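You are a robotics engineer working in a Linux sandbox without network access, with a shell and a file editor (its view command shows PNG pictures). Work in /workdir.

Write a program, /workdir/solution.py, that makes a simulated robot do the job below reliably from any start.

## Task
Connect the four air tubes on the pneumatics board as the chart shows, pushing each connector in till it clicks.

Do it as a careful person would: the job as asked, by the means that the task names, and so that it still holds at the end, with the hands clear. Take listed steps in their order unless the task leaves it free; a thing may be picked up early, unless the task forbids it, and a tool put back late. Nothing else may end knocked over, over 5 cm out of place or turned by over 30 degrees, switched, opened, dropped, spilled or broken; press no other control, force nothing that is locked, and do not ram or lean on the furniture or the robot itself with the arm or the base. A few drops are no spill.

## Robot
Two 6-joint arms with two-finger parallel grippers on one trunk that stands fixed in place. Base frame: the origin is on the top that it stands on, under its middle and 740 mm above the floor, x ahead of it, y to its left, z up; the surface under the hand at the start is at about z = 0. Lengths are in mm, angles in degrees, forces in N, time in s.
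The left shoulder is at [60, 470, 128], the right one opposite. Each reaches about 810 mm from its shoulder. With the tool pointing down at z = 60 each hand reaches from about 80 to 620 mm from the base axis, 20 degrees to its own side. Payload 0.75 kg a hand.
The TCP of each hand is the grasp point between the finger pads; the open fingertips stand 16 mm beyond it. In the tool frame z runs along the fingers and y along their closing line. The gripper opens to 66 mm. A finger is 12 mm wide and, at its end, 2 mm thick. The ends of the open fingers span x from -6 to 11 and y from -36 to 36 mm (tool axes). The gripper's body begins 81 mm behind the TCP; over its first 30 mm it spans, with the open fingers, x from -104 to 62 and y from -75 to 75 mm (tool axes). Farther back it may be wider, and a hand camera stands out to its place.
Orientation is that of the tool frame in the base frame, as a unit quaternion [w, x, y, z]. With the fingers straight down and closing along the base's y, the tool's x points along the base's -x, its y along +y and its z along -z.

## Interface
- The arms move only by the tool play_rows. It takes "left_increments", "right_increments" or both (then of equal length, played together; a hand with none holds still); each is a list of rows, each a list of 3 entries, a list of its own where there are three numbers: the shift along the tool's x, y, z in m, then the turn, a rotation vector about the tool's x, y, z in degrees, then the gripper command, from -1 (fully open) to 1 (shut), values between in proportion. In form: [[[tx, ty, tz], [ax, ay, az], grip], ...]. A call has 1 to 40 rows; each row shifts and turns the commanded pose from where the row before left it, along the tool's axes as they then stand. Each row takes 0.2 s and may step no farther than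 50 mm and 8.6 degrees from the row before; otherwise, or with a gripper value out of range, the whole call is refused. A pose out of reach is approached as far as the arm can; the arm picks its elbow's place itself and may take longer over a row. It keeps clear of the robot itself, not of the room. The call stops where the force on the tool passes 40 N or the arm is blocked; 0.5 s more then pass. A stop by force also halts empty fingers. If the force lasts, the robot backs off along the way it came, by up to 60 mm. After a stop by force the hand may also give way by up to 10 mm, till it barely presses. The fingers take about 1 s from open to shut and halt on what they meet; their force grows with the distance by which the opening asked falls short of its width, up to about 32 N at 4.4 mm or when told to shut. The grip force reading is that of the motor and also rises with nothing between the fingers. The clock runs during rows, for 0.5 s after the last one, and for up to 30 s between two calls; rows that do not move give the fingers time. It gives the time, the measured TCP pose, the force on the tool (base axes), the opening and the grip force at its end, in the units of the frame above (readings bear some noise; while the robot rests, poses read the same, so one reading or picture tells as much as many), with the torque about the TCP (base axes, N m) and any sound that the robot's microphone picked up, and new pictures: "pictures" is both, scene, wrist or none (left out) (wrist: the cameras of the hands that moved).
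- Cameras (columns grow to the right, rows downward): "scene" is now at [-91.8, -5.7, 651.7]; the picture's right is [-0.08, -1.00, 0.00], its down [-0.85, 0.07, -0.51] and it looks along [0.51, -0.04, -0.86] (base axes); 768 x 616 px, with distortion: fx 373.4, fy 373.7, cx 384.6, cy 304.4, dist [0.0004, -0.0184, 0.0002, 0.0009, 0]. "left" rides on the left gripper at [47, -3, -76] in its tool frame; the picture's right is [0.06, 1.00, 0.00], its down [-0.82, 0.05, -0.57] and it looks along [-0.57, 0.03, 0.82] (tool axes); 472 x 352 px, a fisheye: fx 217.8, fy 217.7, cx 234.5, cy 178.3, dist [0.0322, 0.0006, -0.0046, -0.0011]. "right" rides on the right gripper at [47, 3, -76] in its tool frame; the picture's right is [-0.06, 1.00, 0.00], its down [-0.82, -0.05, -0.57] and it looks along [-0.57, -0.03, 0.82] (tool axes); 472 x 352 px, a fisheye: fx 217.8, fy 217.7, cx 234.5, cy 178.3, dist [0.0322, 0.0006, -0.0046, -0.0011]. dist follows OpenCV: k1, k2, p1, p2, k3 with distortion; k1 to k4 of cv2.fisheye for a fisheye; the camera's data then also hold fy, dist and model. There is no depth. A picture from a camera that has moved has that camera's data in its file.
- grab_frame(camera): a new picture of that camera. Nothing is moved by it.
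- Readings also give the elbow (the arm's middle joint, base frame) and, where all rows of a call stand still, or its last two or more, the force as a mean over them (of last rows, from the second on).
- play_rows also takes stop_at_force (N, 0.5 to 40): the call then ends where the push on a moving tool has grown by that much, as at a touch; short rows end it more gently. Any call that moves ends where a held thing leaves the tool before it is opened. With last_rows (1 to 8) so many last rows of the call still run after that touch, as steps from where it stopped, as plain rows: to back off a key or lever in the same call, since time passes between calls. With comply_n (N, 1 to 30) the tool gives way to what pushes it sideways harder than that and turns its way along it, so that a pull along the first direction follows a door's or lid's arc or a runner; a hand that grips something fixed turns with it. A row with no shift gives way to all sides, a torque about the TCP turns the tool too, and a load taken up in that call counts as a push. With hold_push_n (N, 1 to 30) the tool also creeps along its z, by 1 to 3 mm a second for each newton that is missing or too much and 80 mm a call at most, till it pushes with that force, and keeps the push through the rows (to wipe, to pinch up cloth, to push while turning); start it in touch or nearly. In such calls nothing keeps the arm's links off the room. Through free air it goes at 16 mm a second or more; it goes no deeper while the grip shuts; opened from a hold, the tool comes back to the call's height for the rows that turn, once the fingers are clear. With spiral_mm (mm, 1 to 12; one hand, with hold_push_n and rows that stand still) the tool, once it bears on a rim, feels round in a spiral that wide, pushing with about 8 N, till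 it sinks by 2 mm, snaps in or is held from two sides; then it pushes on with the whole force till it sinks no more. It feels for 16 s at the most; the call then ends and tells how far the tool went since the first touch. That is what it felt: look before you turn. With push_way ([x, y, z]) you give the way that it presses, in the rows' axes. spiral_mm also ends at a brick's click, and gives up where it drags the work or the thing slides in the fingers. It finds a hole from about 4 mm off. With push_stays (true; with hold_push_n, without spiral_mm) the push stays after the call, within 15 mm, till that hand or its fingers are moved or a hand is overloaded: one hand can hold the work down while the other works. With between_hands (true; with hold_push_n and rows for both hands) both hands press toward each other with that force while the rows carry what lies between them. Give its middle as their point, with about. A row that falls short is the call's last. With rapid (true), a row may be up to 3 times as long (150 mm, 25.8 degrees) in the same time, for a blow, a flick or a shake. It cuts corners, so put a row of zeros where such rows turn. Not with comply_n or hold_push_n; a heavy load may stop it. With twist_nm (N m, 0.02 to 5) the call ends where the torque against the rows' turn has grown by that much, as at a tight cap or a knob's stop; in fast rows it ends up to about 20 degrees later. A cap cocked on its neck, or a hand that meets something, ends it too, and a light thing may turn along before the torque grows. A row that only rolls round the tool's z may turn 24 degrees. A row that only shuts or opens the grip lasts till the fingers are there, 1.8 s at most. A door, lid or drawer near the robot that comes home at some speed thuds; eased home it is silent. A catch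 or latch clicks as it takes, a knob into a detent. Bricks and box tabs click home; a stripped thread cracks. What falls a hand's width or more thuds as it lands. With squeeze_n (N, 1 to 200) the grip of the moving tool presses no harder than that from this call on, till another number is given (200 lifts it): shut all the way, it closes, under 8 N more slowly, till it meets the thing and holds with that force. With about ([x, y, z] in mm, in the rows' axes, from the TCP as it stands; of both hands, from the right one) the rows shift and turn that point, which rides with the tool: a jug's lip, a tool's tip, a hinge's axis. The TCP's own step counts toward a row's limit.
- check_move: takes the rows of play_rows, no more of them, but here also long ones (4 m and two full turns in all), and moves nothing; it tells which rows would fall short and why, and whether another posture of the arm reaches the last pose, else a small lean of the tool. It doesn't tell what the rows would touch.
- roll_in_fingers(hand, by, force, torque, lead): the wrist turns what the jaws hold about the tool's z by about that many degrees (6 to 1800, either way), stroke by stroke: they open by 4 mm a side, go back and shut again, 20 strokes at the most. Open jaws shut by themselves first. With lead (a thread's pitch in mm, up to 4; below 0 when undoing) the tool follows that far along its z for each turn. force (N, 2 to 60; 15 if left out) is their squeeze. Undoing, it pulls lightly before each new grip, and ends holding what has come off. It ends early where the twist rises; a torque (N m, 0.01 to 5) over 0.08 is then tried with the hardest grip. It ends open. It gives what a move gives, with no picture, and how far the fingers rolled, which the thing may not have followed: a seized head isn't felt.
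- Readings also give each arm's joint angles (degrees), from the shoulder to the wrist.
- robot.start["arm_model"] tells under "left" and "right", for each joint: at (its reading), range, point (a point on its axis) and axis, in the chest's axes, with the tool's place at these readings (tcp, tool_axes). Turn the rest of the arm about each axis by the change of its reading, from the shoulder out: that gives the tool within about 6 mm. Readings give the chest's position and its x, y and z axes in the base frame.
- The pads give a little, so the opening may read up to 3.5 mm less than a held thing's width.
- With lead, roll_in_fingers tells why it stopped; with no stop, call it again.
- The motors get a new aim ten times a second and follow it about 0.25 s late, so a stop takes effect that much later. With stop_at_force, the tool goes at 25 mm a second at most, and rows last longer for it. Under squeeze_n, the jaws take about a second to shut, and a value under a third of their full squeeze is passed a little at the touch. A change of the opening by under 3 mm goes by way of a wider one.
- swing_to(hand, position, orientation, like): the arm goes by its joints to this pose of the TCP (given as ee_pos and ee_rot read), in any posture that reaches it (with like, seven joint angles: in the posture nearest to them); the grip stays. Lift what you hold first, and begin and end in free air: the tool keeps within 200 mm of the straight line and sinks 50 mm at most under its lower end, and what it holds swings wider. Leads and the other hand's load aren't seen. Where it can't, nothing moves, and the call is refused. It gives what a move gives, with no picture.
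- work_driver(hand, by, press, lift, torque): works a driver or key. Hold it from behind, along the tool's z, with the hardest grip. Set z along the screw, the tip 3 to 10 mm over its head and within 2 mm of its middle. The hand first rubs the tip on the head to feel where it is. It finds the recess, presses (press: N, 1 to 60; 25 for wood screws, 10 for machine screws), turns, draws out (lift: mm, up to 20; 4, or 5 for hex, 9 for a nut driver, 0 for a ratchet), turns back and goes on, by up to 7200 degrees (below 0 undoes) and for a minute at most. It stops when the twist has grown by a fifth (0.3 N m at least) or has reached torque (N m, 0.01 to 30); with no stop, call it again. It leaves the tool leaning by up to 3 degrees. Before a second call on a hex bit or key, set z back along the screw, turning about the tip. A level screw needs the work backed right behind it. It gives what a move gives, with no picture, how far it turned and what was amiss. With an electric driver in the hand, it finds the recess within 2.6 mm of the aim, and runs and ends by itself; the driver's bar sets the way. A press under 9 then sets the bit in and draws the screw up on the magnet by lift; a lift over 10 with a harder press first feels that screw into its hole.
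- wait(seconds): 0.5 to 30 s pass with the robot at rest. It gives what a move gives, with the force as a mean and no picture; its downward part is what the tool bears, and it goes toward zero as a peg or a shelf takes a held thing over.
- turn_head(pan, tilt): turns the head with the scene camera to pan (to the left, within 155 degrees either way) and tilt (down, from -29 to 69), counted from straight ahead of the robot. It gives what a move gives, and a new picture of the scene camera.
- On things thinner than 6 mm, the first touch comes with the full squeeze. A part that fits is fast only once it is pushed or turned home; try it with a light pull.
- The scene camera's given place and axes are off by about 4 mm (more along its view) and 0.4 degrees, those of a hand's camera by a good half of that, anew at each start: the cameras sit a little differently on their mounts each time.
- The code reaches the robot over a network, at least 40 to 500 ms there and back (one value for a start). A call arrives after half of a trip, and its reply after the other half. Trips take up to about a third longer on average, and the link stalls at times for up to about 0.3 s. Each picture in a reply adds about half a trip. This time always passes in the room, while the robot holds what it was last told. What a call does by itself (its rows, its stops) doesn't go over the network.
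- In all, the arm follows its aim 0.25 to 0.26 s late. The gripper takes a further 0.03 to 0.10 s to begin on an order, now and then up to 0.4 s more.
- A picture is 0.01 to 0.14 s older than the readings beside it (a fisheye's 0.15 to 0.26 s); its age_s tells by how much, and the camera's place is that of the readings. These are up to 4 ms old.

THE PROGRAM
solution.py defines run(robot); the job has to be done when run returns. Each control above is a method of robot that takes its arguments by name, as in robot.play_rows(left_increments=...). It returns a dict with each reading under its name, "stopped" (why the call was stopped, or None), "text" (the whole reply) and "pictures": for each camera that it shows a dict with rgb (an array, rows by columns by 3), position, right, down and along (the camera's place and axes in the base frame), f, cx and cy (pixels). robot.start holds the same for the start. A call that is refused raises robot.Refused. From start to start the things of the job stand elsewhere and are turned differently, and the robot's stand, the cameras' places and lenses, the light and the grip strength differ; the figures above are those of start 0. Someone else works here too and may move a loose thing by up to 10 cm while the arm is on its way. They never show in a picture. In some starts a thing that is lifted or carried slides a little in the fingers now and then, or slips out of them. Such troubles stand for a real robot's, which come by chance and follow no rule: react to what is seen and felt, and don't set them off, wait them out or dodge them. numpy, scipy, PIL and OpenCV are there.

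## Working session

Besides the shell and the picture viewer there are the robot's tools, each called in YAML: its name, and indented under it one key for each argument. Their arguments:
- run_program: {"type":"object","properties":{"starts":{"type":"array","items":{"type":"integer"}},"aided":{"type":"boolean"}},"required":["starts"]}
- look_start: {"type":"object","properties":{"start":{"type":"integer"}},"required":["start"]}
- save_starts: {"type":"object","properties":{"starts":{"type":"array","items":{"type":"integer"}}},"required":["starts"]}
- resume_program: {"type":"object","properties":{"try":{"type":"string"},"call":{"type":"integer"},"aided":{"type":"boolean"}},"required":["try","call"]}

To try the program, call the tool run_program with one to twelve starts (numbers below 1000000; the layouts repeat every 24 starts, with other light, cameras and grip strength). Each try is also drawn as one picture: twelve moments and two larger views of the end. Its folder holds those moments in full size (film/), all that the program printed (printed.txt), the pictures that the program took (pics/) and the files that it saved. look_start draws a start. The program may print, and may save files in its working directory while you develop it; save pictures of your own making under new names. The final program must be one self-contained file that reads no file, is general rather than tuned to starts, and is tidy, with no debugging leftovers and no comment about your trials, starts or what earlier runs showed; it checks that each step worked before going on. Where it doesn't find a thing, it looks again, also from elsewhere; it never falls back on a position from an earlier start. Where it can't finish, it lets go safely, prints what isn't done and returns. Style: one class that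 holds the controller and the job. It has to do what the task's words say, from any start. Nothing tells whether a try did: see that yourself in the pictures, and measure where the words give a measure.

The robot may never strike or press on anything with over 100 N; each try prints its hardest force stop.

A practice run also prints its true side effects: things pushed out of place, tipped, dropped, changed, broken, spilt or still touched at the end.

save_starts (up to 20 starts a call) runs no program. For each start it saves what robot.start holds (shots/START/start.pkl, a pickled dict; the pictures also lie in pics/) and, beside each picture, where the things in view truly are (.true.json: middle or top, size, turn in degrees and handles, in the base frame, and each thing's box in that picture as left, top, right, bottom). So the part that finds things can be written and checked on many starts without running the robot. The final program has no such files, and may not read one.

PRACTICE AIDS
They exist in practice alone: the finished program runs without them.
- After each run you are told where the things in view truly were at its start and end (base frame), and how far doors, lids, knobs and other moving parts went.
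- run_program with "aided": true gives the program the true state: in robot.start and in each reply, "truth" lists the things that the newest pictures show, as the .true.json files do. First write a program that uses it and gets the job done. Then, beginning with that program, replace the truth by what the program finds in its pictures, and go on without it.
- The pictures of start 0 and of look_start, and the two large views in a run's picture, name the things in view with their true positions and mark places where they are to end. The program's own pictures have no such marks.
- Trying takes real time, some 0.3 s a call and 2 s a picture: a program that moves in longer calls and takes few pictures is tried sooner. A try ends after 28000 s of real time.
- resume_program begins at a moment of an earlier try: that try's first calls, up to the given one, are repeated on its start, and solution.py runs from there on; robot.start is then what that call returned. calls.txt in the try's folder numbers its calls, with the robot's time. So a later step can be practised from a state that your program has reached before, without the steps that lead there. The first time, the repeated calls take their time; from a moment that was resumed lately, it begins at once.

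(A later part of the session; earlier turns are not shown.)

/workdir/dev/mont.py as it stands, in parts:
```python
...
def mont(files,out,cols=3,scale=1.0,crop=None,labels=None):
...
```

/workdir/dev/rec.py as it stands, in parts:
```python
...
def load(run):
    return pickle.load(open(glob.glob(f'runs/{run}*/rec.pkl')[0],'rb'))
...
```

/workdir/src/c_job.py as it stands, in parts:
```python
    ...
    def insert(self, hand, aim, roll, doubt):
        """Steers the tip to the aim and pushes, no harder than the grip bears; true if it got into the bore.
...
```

run_program:
  starts: [1020,1021,1022,1023,1024,1025,1026,1027,1028,1029,1030,1031]

```text
start 1020: the program ran to its end; ended at 859 s after 504 calls; force stops 0; side effects: none; picture: runs/036_start1020/film.png
truly, at the start (base frame, mm): yellow air tube middle [238.0, -171.0, 3.0]; yellow connector middle [339.0, -177.0, 7.0], turned -113.0 degrees; yellow connector middle [332.0, -232.0, 7.0], turned -110.0 degrees; blue air tube middle [199.0, 65.0, 3.0]; blue connector middle [304.0, 48.0, 7.0], turned -114.0 degrees; blue connector middle [282.0, -2.0, 7.0], turned -114.0 degrees; black air tube middle [175.0, -299.0, 3.0]; black connector middle [282.0, -293.0, 7.0], turned -101.0 degrees; black connector middle [271.0, -345.0, 7.0], turned -101.0 degrees; red air tube middle [204.0, -57.0, 5.0]; red connector middle [302.0, -45.0, 9.0], turned 104.0 degrees; red connector middle [304.0, -71.0, 7.0], turned 75.0 degrees; exhaust silencer middle [420.0, 334.0, 32.0], turned -90.0 degrees; valve terminal leaflet middle [587.0, 570.0, 133.0], turned -90.0 degrees; solenoid coil middle [341.0, 352.0, 14.0], turned -90.0 degrees; exhaust silencer middle [420.0, 282.0, 32.0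], turned -90.0 degrees
truly, at the end (base frame, mm): yellow air tube middle [314.0, 67.0, 23.0]; yellow connector middle [415.0, 105.0, 42.0], turned -90.0 degrees; yellow connector middle [414.0, 25.0, 42.0], turned -92.0 degrees; blue air tube middle [315.0, -66.0, 22.0]; blue connector middle [415.0, -20.0, 42.0], turned -90.0 degrees; blue connector middle [415.0, -110.0, 42.0], turned -90.0 degrees; black air tube middle [317.0, -219.0, 21.0]; black connector middle [414.0, -155.0, 42.0], turned -91.0 degrees; black connector middle [415.0, -280.0, 42.0], turned -90.0 degrees; red air tube middle [322.0, -289.0, 26.0]; red connector middle [414.0, -380.0, 42.0], turned 90.0 degrees; red connector middle [415.0, -200.0, 42.0], turned 90.0 degrees; exhaust silencer middle [420.0, 334.0, 32.0], turned -90.0 degrees; valve terminal leaflet middle [587.0, 570.0, 133.0], turned -90.0 degrees; solenoid coil middle [341.0, 352.0, 14.0], turned -90.0 degrees; exhaust silencer middle [420.0, 282.0, 32.0], turned -90.0 degrees
[  79.6 s] blue connector laid down at a better place
[ 131.1 s] blue connector laid down at a better place
[ 179.3 s] yellow connector laid down at a better place
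[ 268.2 s] yellow connector clicked into port G
[ 386.4 s] yellow connector clicked into port P1
[ 469.1 s] black connector clicked into port A
[ 533.8 s] black connector clicked into port 4
[ 615.9 s] red connector clicked into port 2
[ 681.8 s] red connector clicked into port B
[ 763.0 s] blue connector clicked into port 1
[ 852.1 s] blue connector clicked into port P2
All four tubes are connected.

start 1021: the program ran to its end; ended at 853 s after 576 calls; force stops 0; side effects: none; picture: runs/036_start1021/film.png
truly, at the start (base frame, mm): yellow air tube middle [297.0, -133.0, 9.0]; yellow connector middle [398.0, -158.0, 7.0], turned -118.0 degrees; yellow connector middle [373.0, -206.0, 7.0], turned -118.0 degrees; blue air tube middle [258.0, 52.0, 3.0]; blue connector middle [343.0, 116.0, 7.0], turned -68.0 degrees; blue connector middle [364.0, 66.0, 7.0], turned -68.0 degrees; black air tube middle [214.0, -271.0, 3.0]; black connector middle [317.0, -300.0, 7.0], turned -120.0 degrees; black connector middle [290.0, -346.0, 7.0], turned -120.0 degrees; red air tube middle [236.0, -162.0, 3.0]; red connector middle [312.0, -87.0, 7.0], turned -60.0 degrees; red connector middle [339.0, -134.0, 7.0], turned -60.0 degrees; exhaust silencer middle [420.0, 334.0, 32.0], turned -90.0 degrees; valve terminal leaflet middle [586.0, 570.0, 133.0], turned -90.0 degrees; solenoid coil middle [341.0, 352.0, 14.0], turned -90.0 degrees; exhaust silencer middle [420.0, 282.0, 32.0], turned -90.0 degrees
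truly, at the end (base frame, mm): yellow air tube middle [316.0, 68.0, 25.0]; yellow connector middle [415.0, 105.0, 42.0], turned -90.0 degrees; yellow connector middle [415.0, 25.0, 42.0], turned -90.0 degrees; blue air tube middle [315.0, -67.0, 23.0]; blue connector middle [415.0, -20.0, 42.0], turned -90.0 degrees; blue connector middle [415.0, -110.0, 42.0], turned -90.0 degrees; black air tube middle [317.0, -215.0, 21.0]; black connector middle [415.0, -155.0, 42.0], turned -90.0 degrees; black connector middle [415.0, -280.0, 42.0], turned -91.0 degrees; red air tube middle [323.0, -288.0, 24.0]; red connector middle [415.0, -200.0, 42.0], turned -90.0 degrees; red connector middle [415.0, -380.0, 42.0], turned -91.0 degrees; exhaust silencer middle [420.0, 334.0, 32.0], turned -90.0 degrees; valve terminal leaflet middle [586.0, 570.0, 133.0], turned -90.0 degrees; solenoid coil middle [341.0, 352.0, 14.0], turned -90.0 degrees; exhaust silencer middle [420.0, 282.0, 32.0], turned -90.0 degrees
[  68.3 s] blue connector laid down at a better place
[ 108.8 s] blue connector laid down at a better place
[ 153.8 s] yellow connector laid down at a better place
[ 305.0 s] the connector is in its port but did not click
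[ 344.9 s] yellow connector clicked into port G
[ 410.0 s] yellow connector clicked into port P1
[ 451.4 s] red connector laid down at a better place
[ 520.4 s] black connector clicked into port 4
[ 578.1 s] black connector clicked into port A
[ 653.6 s] red connector clicked into port 2
[ 713.5 s] red connector clicked into port B
[ 784.9 s] blue connector clicked into port 1
[ 847.8 s] blue connector clicked into port P2
All four tubes are connected.

start 1022: the program ran to its end; ended at 938 s after 531 calls; force stops 0; side effects: none; picture: runs/036_start1022/film.png
truly, at the start (base frame, mm): yellow air tube middle [247.0, -281.0, 3.0]; yellow connector middle [323.0, -207.0, 7.0], turned -61.0 degrees; yellow connector middle [350.0, -254.0, 7.0], turned -61.0 degrees; blue air tube middle [285.0, 19.0, 3.0]; blue connector middle [366.0, 92.0, 7.0], turned -62.0 degrees; blue connector middle [386.0, 42.0, 7.0], turned -61.0 degrees; black air tube middle [301.0, -282.0, 7.0]; black connector middle [405.0, -273.0, 7.0], turned -100.0 degrees; black connector middle [397.0, -325.0, 6.0], turned -100.0 degrees; red air tube middle [209.0, -51.0, 4.0]; red connector middle [309.0, -9.0, 10.0], turned -83.0 degrees; red connector middle [314.0, -78.0, 7.0], turned -89.0 degrees; seal plate middle [220.0, 446.0, 12.0], turned -90.0 degrees; seal plate middle [220.0, 508.0, 12.0], turned -90.0 degrees; solenoid coil middle [269.0, 352.0, 14.0], turned -90.0 degrees; solenoid coil middle [341.0, 352.0, 14.0], turned -90.0 degrees
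truly, at the end (base frame, mm): yellow air tube middle [315.0, 66.0, 23.0]; yellow connector middle [415.0, 105.0, 42.0], turned -90.0 degrees; yellow connector middle [415.0, 25.0, 42.0], turned -89.0 degrees; blue air tube middle [334.0, -66.0, 21.0]; blue connector middle [415.0, -110.0, 42.0], turned -90.0 degrees; blue connector middle [415.0, -20.0, 42.0], turned -86.0 degrees; black air tube middle [318.0, -216.0, 24.0]; black connector middle [414.0, -155.0, 42.0], turned -89.0 degrees; black connector middle [415.0, -280.0, 42.0], turned -90.0 degrees; red air tube middle [322.0, -288.0, 23.0]; red connector middle [415.0, -200.0, 42.0], turned -90.0 degrees; red connector middle [414.0, -380.0, 42.0], turned -90.0 degrees; seal plate middle [220.0, 446.0, 12.0], turned -90.0 degrees; solenoid coil middle [269.0, 352.0, 14.0], turned -90.0 degrees; solenoid coil middle [341.0, 352.0, 14.0], turned -90.0 degrees; exhaust silencer middle [420.0, 334.0, 32.0], turned -90.0 degrees
[  79.9 s] blue connector laid down at a better place
[ 137.0 s] blue connector laid down at a better place
[ 189.4 s] yellow connector laid down at a better place
[ 278.9 s] yellow connector clicked into port G
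[ 356.0 s] yellow connector clicked into port P1
[ 439.4 s] black connector clicked into port A
[ 506.2 s] black connector clicked into port 4
[ 593.3 s] red connector clicked into port 2
[ 660.4 s] red connector clicked into port B
[ 746.0 s] blue connector clicked into port 1
[ 833.3 s] the connector is not seen in the fingers
[ 931.8 s] blue connector clicked into port P2
All four tubes are connected.

start 1023: the program ran to its end; ended at 955 s after 629 calls; force stops 0; side effects: none; picture: runs/036_start1023/film.png
truly, at the start (base frame, mm): yellow air tube middle [290.0, -268.0, 3.0]; yellow connector middle [380.0, -212.0, 7.0], turned -73.0 degrees; yellow connector middle [396.0, -263.0, 7.0], turned -73.0 degrees; blue air tube middle [206.0, -3.0, 3.0]; blue connector middle [287.0, 66.0, 7.0], turned -64.0 degrees; blue connector middle [311.0, 17.0, 7.0], turned -64.0 degrees; black air tube middle [247.0, -381.0, 3.0]; black connector middle [349.0, -351.0, 7.0], turned -88.0 degrees; black connector middle [351.0, -405.0, 7.0], turned -88.0 degrees; red air tube middle [285.0, -123.0, 3.0]; red connector middle [389.0, -101.0, 7.0], turned -93.0 degrees; red connector middle [386.0, -155.0, 7.0], turned -93.0 degrees; exhaust silencer middle [420.0, 334.0, 32.0], turned -90.0 degrees; valve terminal leaflet middle [587.0, 570.0, 133.0], turned -90.0 degrees; solenoid coil middle [341.0, 352.0, 14.0], turned -90.0 degrees; exhaust silencer middle [420.0, 282.0, 32.0], turned -90.0 degrees
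truly, at the end (base frame, mm): yellow air tube middle [315.0, 65.0, 23.0]; yellow connector middle [415.0, 105.0, 42.0], turned -90.0 degrees; yellow connector middle [415.0, 25.0, 42.0], turned -90.0 degrees; blue air tube middle [315.0, -66.0, 22.0]; blue connector middle [415.0, -20.0, 42.0], turned -89.0 degrees; blue connector middle [415.0, -110.0, 42.0], turned -90.0 degrees; black air tube middle [316.0, -219.0, 22.0]; black connector middle [414.0, -155.0, 42.0], turned -91.0 degrees; black connector middle [414.0, -280.0, 42.0], turned -90.0 degrees; red air tube middle [324.0, -289.0, 20.0]; red connector middle [414.0, -200.0, 42.0], turned -90.0 degrees; red connector middle [415.0, -380.0, 42.0], turned -90.0 degrees; exhaust silencer middle [420.0, 334.0, 32.0], turned -90.0 degrees; valve terminal leaflet middle [587.0, 570.0, 133.0], turned -90.0 degrees; solenoid coil middle [341.0, 352.0, 14.0], turned -90.0 degrees; exhaust silencer middle [420.0, 282.0, 32.0], turned -90.0 degrees
[  71.0 s] blue connector laid down at a better place
[ 128.7 s] blue connector laid down at a better place
[ 173.9 s] yellow connector laid down at a better place
[ 214.9 s] yellow connector laid down at a better place
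[ 292.1 s] yellow connector clicked into port G
[ 360.8 s] yellow connector clicked into port P1
[ 403.0 s] black connector laid down at a better place
[ 444.9 s] black connector laid down at a better place
[ 531.1 s] red connector clicked into port 2
[ 593.9 s] red connector clicked into port B
[ 681.1 s] blue connector clicked into port 1
[ 763.1 s] blue connector clicked into port P2
[ 876.4 s] black connector clicked into port A
[ 950.4 s] black connector clicked into port 4
All four tubes are connected.

start 1024: the program ran to its end; ended at 718 s after 497 calls; force stops 0; side effects: none; picture: runs/036_start1024/film.png
truly, at the start (base frame, mm): yellow air tube middle [242.0, -113.0, 4.0]; yellow connector middle [348.0, -128.0, 7.0], turned -113.0 degrees; yellow connector middle [326.0, -178.0, 6.0], turned -110.0 degrees; blue air tube middle [245.0, 56.0, 3.0]; blue connector middle [351.0, 66.0, 7.0], turned -99.0 degrees; blue connector middle [342.0, 13.0, 7.0], turned -99.0 degrees; black air tube middle [289.0, -239.0, 3.0]; black connector middle [395.0, -250.0, 7.0], turned -111.0 degrees; black connector middle [376.0, -300.0, 7.0], turned -111.0 degrees; red air tube middle [186.0, -91.0, 5.0]; red connector middle [296.0, -85.0, 7.0], turned -94.0 degrees; red connector middle [281.0, -117.0, 6.0], turned -91.0 degrees; seal plate middle [220.0, 446.0, 12.0], turned -90.0 degrees; seal plate middle [220.0, 508.0, 12.0], turned -90.0 degrees; solenoid coil middle [269.0, 352.0, 14.0], turned -90.0 degrees; solenoid coil middle [341.0, 352.0, 14.0], turned -90.0 degrees
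truly, at the end (base frame, mm): yellow air tube middle [319.0, 41.0, 62.0]; yellow connector middle [414.0, 105.0, 42.0], turned -89.0 degrees; yellow connector middle [415.0, 25.0, 42.0], turned -90.0 degrees; blue air tube middle [315.0, -67.0, 21.0]; blue connector middle [415.0, -20.0, 42.0], turned -91.0 degrees; blue connector middle [415.0, -110.0, 42.0], turned -90.0 degrees; black air tube middle [317.0, -218.0, 21.0]; black connector middle [415.0, -155.0, 42.0], turned -90.0 degrees; black connector middle [415.0, -280.0, 42.0], turned -90.0 degrees; red air tube middle [385.0, -263.0, 35.0]; red connector middle [415.0, -200.0, 42.0], turned -93.0 degrees; red connector middle [414.0, -380.0, 42.0], turned 90.0 degrees; seal plate middle [220.0, 446.0, 12.0], turned -90.0 degrees; seal plate middle [220.0, 508.0, 12.0], turned -90.0 degrees; solenoid coil middle [269.0, 352.0, 14.0], turned -90.0 degrees; solenoid coil middle [341.0, 352.0, 14.0], turned -90.0 degrees
[  63.9 s] blue connector laid down at a better place
[ 101.8 s] blue connector laid down at a better place
[ 169.3 s] yellow connector clicked into port G
[ 235.0 s] red connector laid down at a better place
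[ 338.3 s] yellow connector clicked into port P1
[ 405.5 s] black connector clicked into port A
[ 458.0 s] black connector clicked into port 4
[ 525.4 s] red connector clicked into port B
[ 587.1 s] red connector clicked into port 2
[ 654.6 s] blue connector clicked into port 1
[ 712.6 s] blue connector clicked into port P2
All four tubes are connected.

start 1025: the program ran to its end; ended at 786 s after 596 calls; force stops 0; side effects: none; picture: runs/036_start1025/film.png
truly, at the start (base frame, mm): yellow air tube middle [298.0, -222.0, 4.0]; yellow connector middle [395.0, -178.0, 7.0], turned -80.0 degrees; yellow connector middle [404.0, -231.0, 7.0], turned -82.0 degrees; blue air tube middle [217.0, 99.0, 3.0]; blue connector middle [318.0, 131.0, 7.0], turned -87.0 degrees; blue connector middle [321.0, 77.0, 7.0], turned -87.0 degrees; black air tube middle [301.0, -295.0, 4.0]; black connector middle [404.0, -321.0, 6.0], turned -118.0 degrees; black connector middle [378.0, -369.0, 7.0], turned -118.0 degrees; red air tube middle [188.0, -67.0, 3.0]; red connector middle [295.0, -59.0, 7.0], turned -101.0 degrees; red connector middle [285.0, -112.0, 7.0], turned -100.0 degrees; seal plate middle [220.0, 446.0, 12.0], turned -90.0 degrees; seal plate middle [220.0, 508.0, 12.0], turned -90.0 degrees; solenoid coil middle [269.0, 352.0, 14.0], turned -90.0 degrees; solenoid coil middle [341.0, 352.0, 14.0], turned -90.0 degrees
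truly, at the end (base frame, mm): yellow air tube middle [314.0, 63.0, 22.0]; yellow connector middle [414.0, 105.0, 42.0], turned -90.0 degrees; yellow connector middle [415.0, 25.0, 42.0], turned -91.0 degrees; blue air tube middle [315.0, -68.0, 23.0]; blue connector middle [415.0, -20.0, 42.0], turned -90.0 degrees; blue connector middle [415.0, -110.0, 42.0], turned -90.0 degrees; black air tube middle [317.0, -218.0, 21.0]; black connector middle [415.0, -155.0, 42.0], turned -90.0 degrees; black connector middle [415.0, -280.0, 42.0], turned -89.0 degrees; red air tube middle [323.0, -289.0, 22.0]; red connector middle [415.0, -200.0, 42.0], turned -90.0 degrees; red connector middle [415.0, -380.0, 42.0], turned -89.0 degrees; seal plate middle [220.0, 446.0, 12.0], turned -90.0 degrees; seal plate middle [220.0, 508.0, 12.0], turned -90.0 degrees; solenoid coil middle [269.0, 352.0, 14.0], turned -90.0 degrees; solenoid coil middle [341.0, 352.0, 14.0], turned -90.0 degrees
[  64.1 s] blue connector laid down at a better place
[ 104.3 s] blue connector laid down at a better place
[ 145.1 s] yellow connector laid down at a better place
[ 251.5 s] yellow connector clicked into port G
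[ 377.3 s] yellow connector clicked into port P1
[ 457.4 s] black connector clicked into port A
[ 510.5 s] black connector clicked into port 4
[ 589.9 s] red connector clicked into port 2
[ 641.5 s] red connector clicked into port B
[ 721.2 s] blue connector clicked into port 1
[ 781.4 s] blue connector clicked into port P2
All four tubes are connected.

start 1026: the program ran to its end; ended at 894 s after 648 calls; force stops 0; side effects: none; picture: runs/036_start1026/film.png
truly, at the start (base frame, mm): yellow air tube middle [282.0, -160.0, 8.0]; yellow connector middle [383.0, -132.0, 7.0], turned -87.0 degrees; yellow connector middle [385.0, -185.0, 7.0], turned -87.0 degrees; blue air tube middle [204.0, -3.0, 3.0]; blue connector middle [276.0, 75.0, 7.0], turned -57.0 degrees; blue connector middle [305.0, 30.0, 7.0], turned -57.0 degrees; black air tube middle [187.0, -179.0, 3.0]; black connector middle [291.0, -202.0, 7.0], turned -117.0 degrees; black connector middle [266.0, -250.0, 7.0], turned -117.0 degrees; red air tube middle [191.0, -95.0, 3.0]; red connector middle [298.0, -89.0, 7.0], turned -101.0 degrees; red connector middle [287.0, -142.0, 7.0], turned -101.0 degrees; seal plate middle [220.0, 446.0, 12.0], turned -90.0 degrees; seal plate middle [220.0, 508.0, 12.0], turned -90.0 degrees; solenoid coil middle [269.0, 352.0, 14.0], turned -90.0 degrees; solenoid coil middle [341.0, 352.0, 14.0], turned -90.0 degrees
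truly, at the end (base frame, mm): yellow air tube middle [315.0, 69.0, 24.0]; yellow connector middle [415.0, 105.0, 42.0], turned -91.0 degrees; yellow connector middle [415.0, 25.0, 42.0], turned -90.0 degrees; blue air tube middle [315.0, -64.0, 22.0]; blue connector middle [414.0, -20.0, 42.0], turned -90.0 degrees; blue connector middle [415.0, -110.0, 42.0], turned -90.0 degrees; black air tube middle [318.0, -218.0, 20.0]; black connector middle [415.0, -155.0, 42.0], turned -90.0 degrees; black connector middle [415.0, -280.0, 42.0], turned -90.0 degrees; red air tube middle [323.0, -288.0, 21.0]; red connector middle [415.0, -200.0, 42.0], turned -90.0 degrees; red connector middle [415.0, -380.0, 42.0], turned -90.0 degrees; seal plate middle [220.0, 446.0, 12.0], turned -90.0 degrees; seal plate middle [220.0, 508.0, 12.0], turned -90.0 degrees; solenoid coil middle [269.0, 352.0, 14.0], turned -90.0 degrees; solenoid coil middle [341.0, 352.0, 14.0], turned -90.0 degrees
[  63.5 s] blue connector laid down at a better place
[ 103.0 s] blue connector laid down at a better place
[ 142.5 s] yellow connector laid down at a better place
[ 195.6 s] yellow connector laid down at a better place
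[ 282.3 s] the left arm stopped: stopped in row 2 (left hand): the arm was blocked (hand on something outside); the commanded pose is now the measured one
[ 343.7 s] red connector laid down at a better place
[ 407.7 s] black connector clicked into port A
[ 482.4 s] black connector clicked into port 4
[ 548.0 s] red connector clicked into port 2
[ 600.6 s] red connector clicked into port B
[ 668.4 s] yellow connector clicked into port G
[ 729.8 s] yellow connector clicked into port P1
[ 797.3 s] blue connector clicked into port 1
[ 888.4 s] blue connector clicked into port P2
All four tubes are connected.

start 1027: the program ran to its end; ended at 647 s after 475 calls; force stops 0; side effects: none; picture: runs/036_start1027/film.png
truly, at the start (base frame, mm): yellow air tube middle [295.0, -216.0, 3.0]; yellow connector middle [398.0, -188.0, 7.0], turned -89.0 degrees; yellow connector middle [399.0, -242.0, 7.0], turned -89.0 degrees; blue air tube middle [313.0, 98.0, 3.0]; blue connector middle [420.0, 94.0, 7.0], turned -107.0 degrees; blue connector middle [404.0, 42.0, 7.0], turned -107.0 degrees; black air tube middle [317.0, -393.0, 3.0]; black connector middle [411.0, -343.0, 7.0], turned -77.0 degrees; black connector middle [423.0, -395.0, 7.0], turned -77.0 degrees; red air tube middle [321.0, -34.0, 3.0]; red connector middle [426.0, -53.0, 7.0], turned -115.0 degrees; red connector middle [404.0, -102.0, 7.0], turned -115.0 degrees; seal plate middle [270.0, 458.0, 12.0], turned -90.0 degrees; seal plate middle [270.0, 520.0, 12.0], turned -90.0 degrees; seal plate middle [270.0, 396.0, 12.0], turned -90.0 degrees; seal rest middle [270.0, 520.0, 5.0], turned -90.0 degrees
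truly, at the end (base frame, mm): yellow air tube middle [364.0, 16.0, 22.0]; yellow connector middle [465.0, 55.0, 42.0], turned -89.0 degrees; yellow connector middle [464.0, -25.0, 42.0], turned -90.0 degrees; blue air tube middle [365.0, -115.0, 21.0]; blue connector middle [465.0, -70.0, 42.0], turned -90.0 degrees; blue connector middle [464.0, -160.0, 42.0], turned -90.0 degrees; black air tube middle [367.0, -268.0, 22.0]; black connector middle [465.0, -205.0, 42.0], turned -90.0 degrees; black connector middle [465.0, -330.0, 42.0], turned -90.0 degrees; red air tube middle [373.0, -341.0, 22.0]; red connector middle [464.0, -250.0, 42.0], turned -89.0 degrees; red connector middle [464.0, -430.0, 42.0], turned -90.0 degrees; seal plate middle [270.0, 458.0, 12.0], turned -90.0 degrees; seal plate middle [270.0, 520.0, 12.0], turned -90.0 degrees; seal plate middle [270.0, 396.0, 12.0], turned -90.0 degrees; seal rest middle [270.0, 520.0, 5.0], turned -90.0 degrees
[  64.5 s] blue connector laid down at a better place
[ 103.4 s] blue connector laid down at a better place
[ 174.7 s] yellow connector clicked into port P1
[ 233.1 s] yellow connector clicked into port G
[ 333.9 s] black connector clicked into port A
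[ 386.9 s] black connector clicked into port 4
[ 452.8 s] red connector clicked into port B
[ 507.7 s] red connector clicked into port 2
[ 574.6 s] blue connector clicked into port 1
[ 641.3 s] blue connector clicked into port P2
All four tubes are connected.

start 1028: the program ran to its end; ended at 640 s after 464 calls; force stops 0; side effects: none; picture: runs/036_start1028/film.png
truly, at the start (base frame, mm): yellow air tube middle [293.0, -264.0, 3.0]; yellow connector middle [392.0, -229.0, 7.0], turned -85.0 degrees; yellow connector middle [400.0, -290.0, 7.0], turned -93.0 degrees; blue air tube middle [228.0, -28.0, 3.0]; blue connector middle [331.0, -1.0, 7.0], turned -90.0 degrees; blue connector middle [331.0, -55.0, 7.0], turned -90.0 degrees; black air tube middle [289.0, -404.0, 3.0]; black connector middle [382.0, -352.0, 7.0], turned -75.0 degrees; black connector middle [396.0, -404.0, 7.0], turned -75.0 degrees; red air tube middle [275.0, -167.0, 3.0]; red connector middle [380.0, -127.0, 7.0], turned -77.0 degrees; red connector middle [372.0, -173.0, 7.0], turned -75.0 degrees; seal plate middle [270.0, 458.0, 12.0], turned -90.0 degrees; seal plate middle [270.0, 520.0, 12.0], turned -90.0 degrees; seal plate middle [270.0, 396.0, 12.0], turned -90.0 degrees; valve terminal leaflet middle [636.0, 520.0, 133.0], turned -90.0 degrees
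truly, at the end (base frame, mm): yellow air tube middle [364.0, 14.0, 23.0]; yellow connector middle [464.0, 55.0, 42.0], turned -89.0 degrees; yellow connector middle [465.0, -25.0, 42.0], turned -90.0 degrees; blue air tube middle [365.0, -116.0, 21.0]; blue connector middle [465.0, -70.0, 42.0], turned -90.0 degrees; blue connector middle [465.0, -160.0, 42.0], turned -91.0 degrees; black air tube middle [367.0, -267.0, 21.0]; black connector middle [465.0, -205.0, 42.0], turned -91.0 degrees; black connector middle [464.0, -330.0, 42.0], turned -90.0 degrees; red air tube middle [373.0, -341.0, 22.0]; red connector middle [465.0, -250.0, 42.0], turned -89.0 degrees; red connector middle [464.0, -430.0, 42.0], turned -90.0 degrees; seal plate middle [270.0, 458.0, 12.0], turned -90.0 degrees; seal plate middle [270.0, 396.0, 12.0], turned -90.0 degrees; valve terminal leaflet middle [636.0, 520.0, 133.0], turned -90.0 degrees; seal rest middle [270.0, 520.0, 5.0], turned -90.0 degrees
[  74.1 s] blue connector laid down at a better place
[ 157.3 s] yellow connector clicked into port P1
[ 218.3 s] yellow connector clicked into port G
[ 287.2 s] black connector clicked into port A
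[ 352.4 s] black connector clicked into port 4
[ 418.1 s] red connector clicked into port B
[ 483.5 s] red connector clicked into port 2
[ 565.0 s] blue connector clicked into port 1
[ 635.6 s] blue connector clicked into port P2
All four tubes are connected.

start 1029: the program ran to its end; ended at 633 s after 453 calls; force stops 0; side effects: none; picture: runs/036_start1029/film.png
truly, at the start (base frame, mm): yellow air tube middle [171.0, -237.0, 4.0]; yellow connector middle [276.0, -204.0, 7.0], turned -82.0 degrees; yellow connector middle [271.0, -251.0, 7.0], turned -83.0 degrees; blue air tube middle [160.0, -47.0, 3.0]; blue connector middle [237.0, 26.0, 7.0], turned -61.0 degrees; blue connector middle [263.0, -21.0, 7.0], turned -61.0 degrees; black air tube middle [171.0, -311.0, 5.0]; black connector middle [272.0, -343.0, 6.0], turned -122.0 degrees; black connector middle [245.0, -388.0, 7.0], turned -124.0 degrees; red air tube middle [190.0, -131.0, 3.0]; red connector middle [288.0, -90.0, 7.0], turned -82.0 degrees; red connector middle [296.0, -143.0, 7.0], turned -82.0 degrees; valve terminal leaflet middle [536.0, 520.0, 133.0], turned -90.0 degrees; seal plate middle [170.0, 458.0, 12.0], turned -90.0 degrees; seal plate middle [170.0, 520.0, 12.0], turned -90.0 degrees; seal plate middle [170.0, 396.0, 12.0], turned -90.0 degrees
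truly, at the end (base frame, mm): yellow air tube middle [265.0, 16.0, 22.0]; yellow connector middle [364.0, 55.0, 42.0], turned -90.0 degrees; yellow connector middle [364.0, -25.0, 42.0], turned -90.0 degrees; blue air tube middle [264.0, -116.0, 22.0]; blue connector middle [365.0, -70.0, 42.0], turned -89.0 degrees; blue connector middle [364.0, -160.0, 42.0], turned -90.0 degrees; black air tube middle [267.0, -269.0, 20.0]; black connector middle [365.0, -205.0, 42.0], turned -90.0 degrees; black connector middle [365.0, -330.0, 42.0], turned -90.0 degrees; red air tube middle [273.0, -339.0, 23.0]; red connector middle [365.0, -250.0, 42.0], turned -89.0 degrees; red connector middle [365.0, -430.0, 42.0], turned -90.0 degrees; valve terminal leaflet middle [536.0, 520.0, 133.0], turned -90.0 degrees; seal plate middle [170.0, 458.0, 12.0], turned -90.0 degrees; seal plate middle [170.0, 520.0, 12.0], turned -90.0 degrees; seal plate middle [170.0, 396.0, 12.0], turned -90.0 degrees
[  64.6 s] blue connector laid down at a better place
[ 102.6 s] blue connector laid down at a better place
[ 176.9 s] yellow connector clicked into port P1
[ 256.2 s] yellow connector clicked into port G
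[ 322.9 s] black connector clicked into port A
[ 381.2 s] black connector clicked into port 4
[ 448.9 s] red connector clicked into port 2
[ 503.1 s] red connector clicked into port B
[ 571.2 s] blue connector clicked into port 1
[ 628.0 s] blue connector clicked into port P2
All four tubes are connected.

start 1030: the program ran to its end; ended at 931 s after 506 calls; force stops 0; side effects: none; picture: runs/036_start1030/film.png
truly, at the start (base frame, mm): yellow air tube middle [168.0, -221.0, 3.0]; yellow connector middle [237.0, -138.0, 7.0], turned -52.0 degrees; yellow connector middle [267.0, -183.0, 7.0], turned -55.0 degrees; blue air tube middle [220.0, 144.0, 3.0]; blue connector middle [327.0, 142.0, 7.0], turned -106.0 degrees; blue connector middle [312.0, 90.0, 7.0], turned -106.0 degrees; black air tube middle [118.0, -290.0, 4.0]; black connector middle [222.0, -260.0, 7.0], turned -83.0 degrees; black connector middle [221.0, -313.0, 7.0], turned -90.0 degrees; red air tube middle [216.0, -33.0, 3.0]; red connector middle [323.0, -28.0, 7.0], turned -102.0 degrees; red connector middle [311.0, -81.0, 7.0], turned -102.0 degrees; exhaust silencer middle [370.0, 334.0, 32.0], turned -90.0 degrees; solenoid coil middle [291.0, 352.0, 14.0], turned -90.0 degrees; seal plate middle [170.0, 446.0, 12.0], turned -90.0 degrees; seal plate middle [170.0, 508.0, 12.0], turned -90.0 degrees
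truly, at the end (base frame, mm): yellow air tube middle [264.0, 71.0, 25.0]; yellow connector middle [364.0, 105.0, 42.0], turned -90.0 degrees; yellow connector middle [365.0, 25.0, 42.0], turned -93.0 degrees; blue air tube middle [265.0, -64.0, 21.0]; blue connector middle [365.0, -20.0, 42.0], turned -91.0 degrees; blue connector middle [365.0, -110.0, 42.0], turned -91.0 degrees; black air tube middle [267.0, -218.0, 21.0]; black connector middle [365.0, -155.0, 42.0], turned -90.0 degrees; black connector middle [365.0, -280.0, 42.0], turned -90.0 degrees; red air tube middle [272.0, -287.0, 23.0]; red connector middle [364.0, -200.0, 42.0], turned -90.0 degrees; red connector middle [365.0, -380.0, 42.0], turned -90.0 degrees; exhaust silencer middle [370.0, 334.0, 32.0], turned -90.0 degrees; solenoid coil middle [291.0, 352.0, 14.0], turned -90.0 degrees; seal plate middle [170.0, 446.0, 12.0], turned -90.0 degrees; seal plate middle [170.0, 508.0, 12.0], turned -90.0 degrees
[  75.8 s] blue connector laid down at a better place
[ 127.9 s] blue connector laid down at a better place
[ 182.0 s] yellow connector laid down at a better place
[ 276.1 s] yellow connector clicked into port G
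[ 365.8 s] yellow connector clicked into port P1
[ 463.4 s] black connector clicked into port A
[ 537.3 s] black connector clicked into port 4
[ 628.0 s] red connector clicked into port 2
[ 732.5 s] red connector clicked into port B
[ 823.8 s] blue connector clicked into port 1
[ 924.2 s] blue connector clicked into port P2
All four tubes are connected.

start 1031: the program ran to its end; ended at 761 s after 518 calls; force stops 0; side effects: none; picture: runs/036_start1031/film.png
truly, at the start (base frame, mm): yellow air tube middle [293.0, -165.0, 3.0]; yellow connector middle [396.0, -191.0, 7.0], turned -119.0 degrees; yellow connector middle [371.0, -238.0, 7.0], turned -119.0 degrees; blue air tube middle [143.0, -27.0, 3.0]; blue connector middle [246.0, 0.0, 7.0], turned -90.0 degrees; blue connector middle [246.0, -54.0, 7.0], turned -90.0 degrees; black air tube middle [255.0, -393.0, 3.0]; black connector middle [341.0, -330.0, 7.0], turned -68.0 degrees; black connector middle [361.0, -380.0, 7.0], turned -68.0 degrees; red air tube middle [280.0, 54.0, 3.0]; red connector middle [386.0, 40.0, 7.0], turned -112.0 degrees; red connector middle [366.0, -10.0, 7.0], turned -112.0 degrees; seal plate middle [220.0, 446.0, 12.0], turned -90.0 degrees; seal plate middle [220.0, 508.0, 12.0], turned -90.0 degrees; solenoid coil middle [269.0, 352.0, 14.0], turned -90.0 degrees; solenoid coil middle [341.0, 352.0, 14.0], turned -90.0 degrees
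truly, at the end (base frame, mm): yellow air tube middle [314.0, 66.0, 24.0]; yellow connector middle [414.0, 105.0, 42.0], turned -90.0 degrees; yellow connector middle [415.0, 25.0, 42.0], turned -90.0 degrees; blue air tube middle [315.0, -67.0, 22.0]; blue connector middle [415.0, -20.0, 42.0], turned -90.0 degrees; blue connector middle [415.0, -110.0, 42.0], turned -90.0 degrees; black air tube middle [317.0, -219.0, 21.0]; black connector middle [415.0, -155.0, 42.0], turned -90.0 degrees; black connector middle [415.0, -280.0, 42.0], turned -90.0 degrees; red air tube middle [322.0, -287.0, 24.0]; red connector middle [414.0, -200.0, 42.0], turned -90.0 degrees; red connector middle [415.0, -380.0, 42.0], turned -91.0 degrees; seal plate middle [220.0, 446.0, 12.0], turned -90.0 degrees; seal plate middle [220.0, 508.0, 12.0], turned -90.0 degrees; solenoid coil middle [269.0, 352.0, 14.0], turned -90.0 degrees; solenoid coil middle [341.0, 352.0, 14.0], turned -90.0 degrees
[  69.3 s] red connector laid down at a better place
[ 112.8 s] red connector laid down at a better place
[ 159.2 s] red connector laid down at a better place
[ 203.9 s] yellow connector laid down at a better place
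[ 280.1 s] yellow connector clicked into port G
[ 341.4 s] yellow connector clicked into port P1
[ 418.7 s] black connector clicked into port A
[ 476.4 s] black connector clicked into port 4
[ 566.1 s] red connector clicked into port 2
[ 624.8 s] red connector clicked into port B
[ 694.2 s] blue connector clicked into port 1
[ 755.9 s] blue connector clicked into port P2
All four tubes are connected.
```

```bash
cd /workdir; awk '$2>195 && $2<310' runs/036_start1026/calls.txt | awk '{printf "%s:%s%s ",$1,$2,($4=="play_rows"?"":"("$4")")}'; echo; python - <<'E'
import glob,cv2,numpy as np,sys,json
sys.path.insert(0,'dev'); from mont import mont
fs=sorted(glob.glob('runs/036_start1026/pics/*.png'))
sc=[k for k,f in enumerate(fs) if 'scene' in f]; print([(k,fs[k].split('/')[-1][:3]) for k in sc[:9]])
a,b=sc[5],sc[6]
ims=[];L=[]
for k in range(a,b+1):
    im=cv2.imread(fs[k])[:,:,::-1]; j=json.load(open(fs[k].replace('.png','.json')))
    im=cv2.resize(im[150:450,180:580] if 'scene' in fs[k] else im[40:310,55:415],(400,300),interpolation=cv2.INTER_CUBIC)
    ims.append(np.clip(im*1.3,0,255).astype(np.uint8)); L.append(fs[k].split('/')[-1][:-4]); print(L[-1],j['position'],j['along'])
mont(ims,'v/m.png',4,1.0,None,L)
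E
```

```text
134:195.6 135:200.2 136:201.3(wait) 137:201.4(grab_frame) 138:207.4 139:210.0 140:211.5 141:212.3 142:213.2 143:214.0 144:214.8 145:215.6 146:216.3 147:217.2 148:218.0 149:218.1(grab_frame) 150:219.6 151:221.6 152:227.1 153:228.7 154:233.7 155:236.7 156:238.6 157:240.5 158:241.4 159:242.2 160:243.0 161:243.8 162:244.6 163:245.4 164:246.3 165:247.1 166:247.8 167:248.6 168:249.4 169:250.4 170:251.2 171:251.9 172:252.7 173:253.5 174:254.9 175:255.7 176:256.6 177:257.6 178:258.6 179:259.6 180:260.6 181:261.6 182:262.6 183:264.9 184:266.3 185:268.2 186:269.8 187:271.2 188:272.6 189:273.6 190:274.6 191:275.7 192:276.9 193:277.9 194:278.9 195:279.9 196:280.9 197:282.3 198:284.1 199:285.1 200:285.9 201:286.7 202:288.3 203:291.2 204:293.6 205:294.4 206:295.2 207:295.9 208:296.7 209:297.5 210:298.3 211:299.1 212:299.9 213:300.7 214:301.5 215:302.2 216:303.6 217:306.4 
[(2, '000'), (10, '014'), (15, '051'), (20, '085'), (25, '117'), (31, '164'), (39, '254'), (44, '281'), (51, '328')]
164_scene [-90.4, -13.6, 654.4] [0.5381, -0.1054, -0.8363]
165_left [265.7, -23.9, 165.3] [0.5011, 0.3904, -0.7723]
166_left [290.4, -59.6, 121.0] [0.477, 0.4076, -0.7787]
177_left [289.6, -62.5, 92.2] [0.4858, 0.3948, -0.7798]
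179_left [288.4, -60.7, 119.2] [0.4833, 0.3984, -0.7796]
185_left [300.6, 94.6, 132.3] [0.6347, 0.018, -0.7726]
186_left [330.8, 95.9, 136.6] [0.5445, 0.0207, -0.8385]
214_left [355.9, 98.2, 136.7] [0.5411, 0.0177, -0.8408]
254_scene [-90.4, -13.6, 654.4] [0.5381, -0.1054, -0.8363]
```

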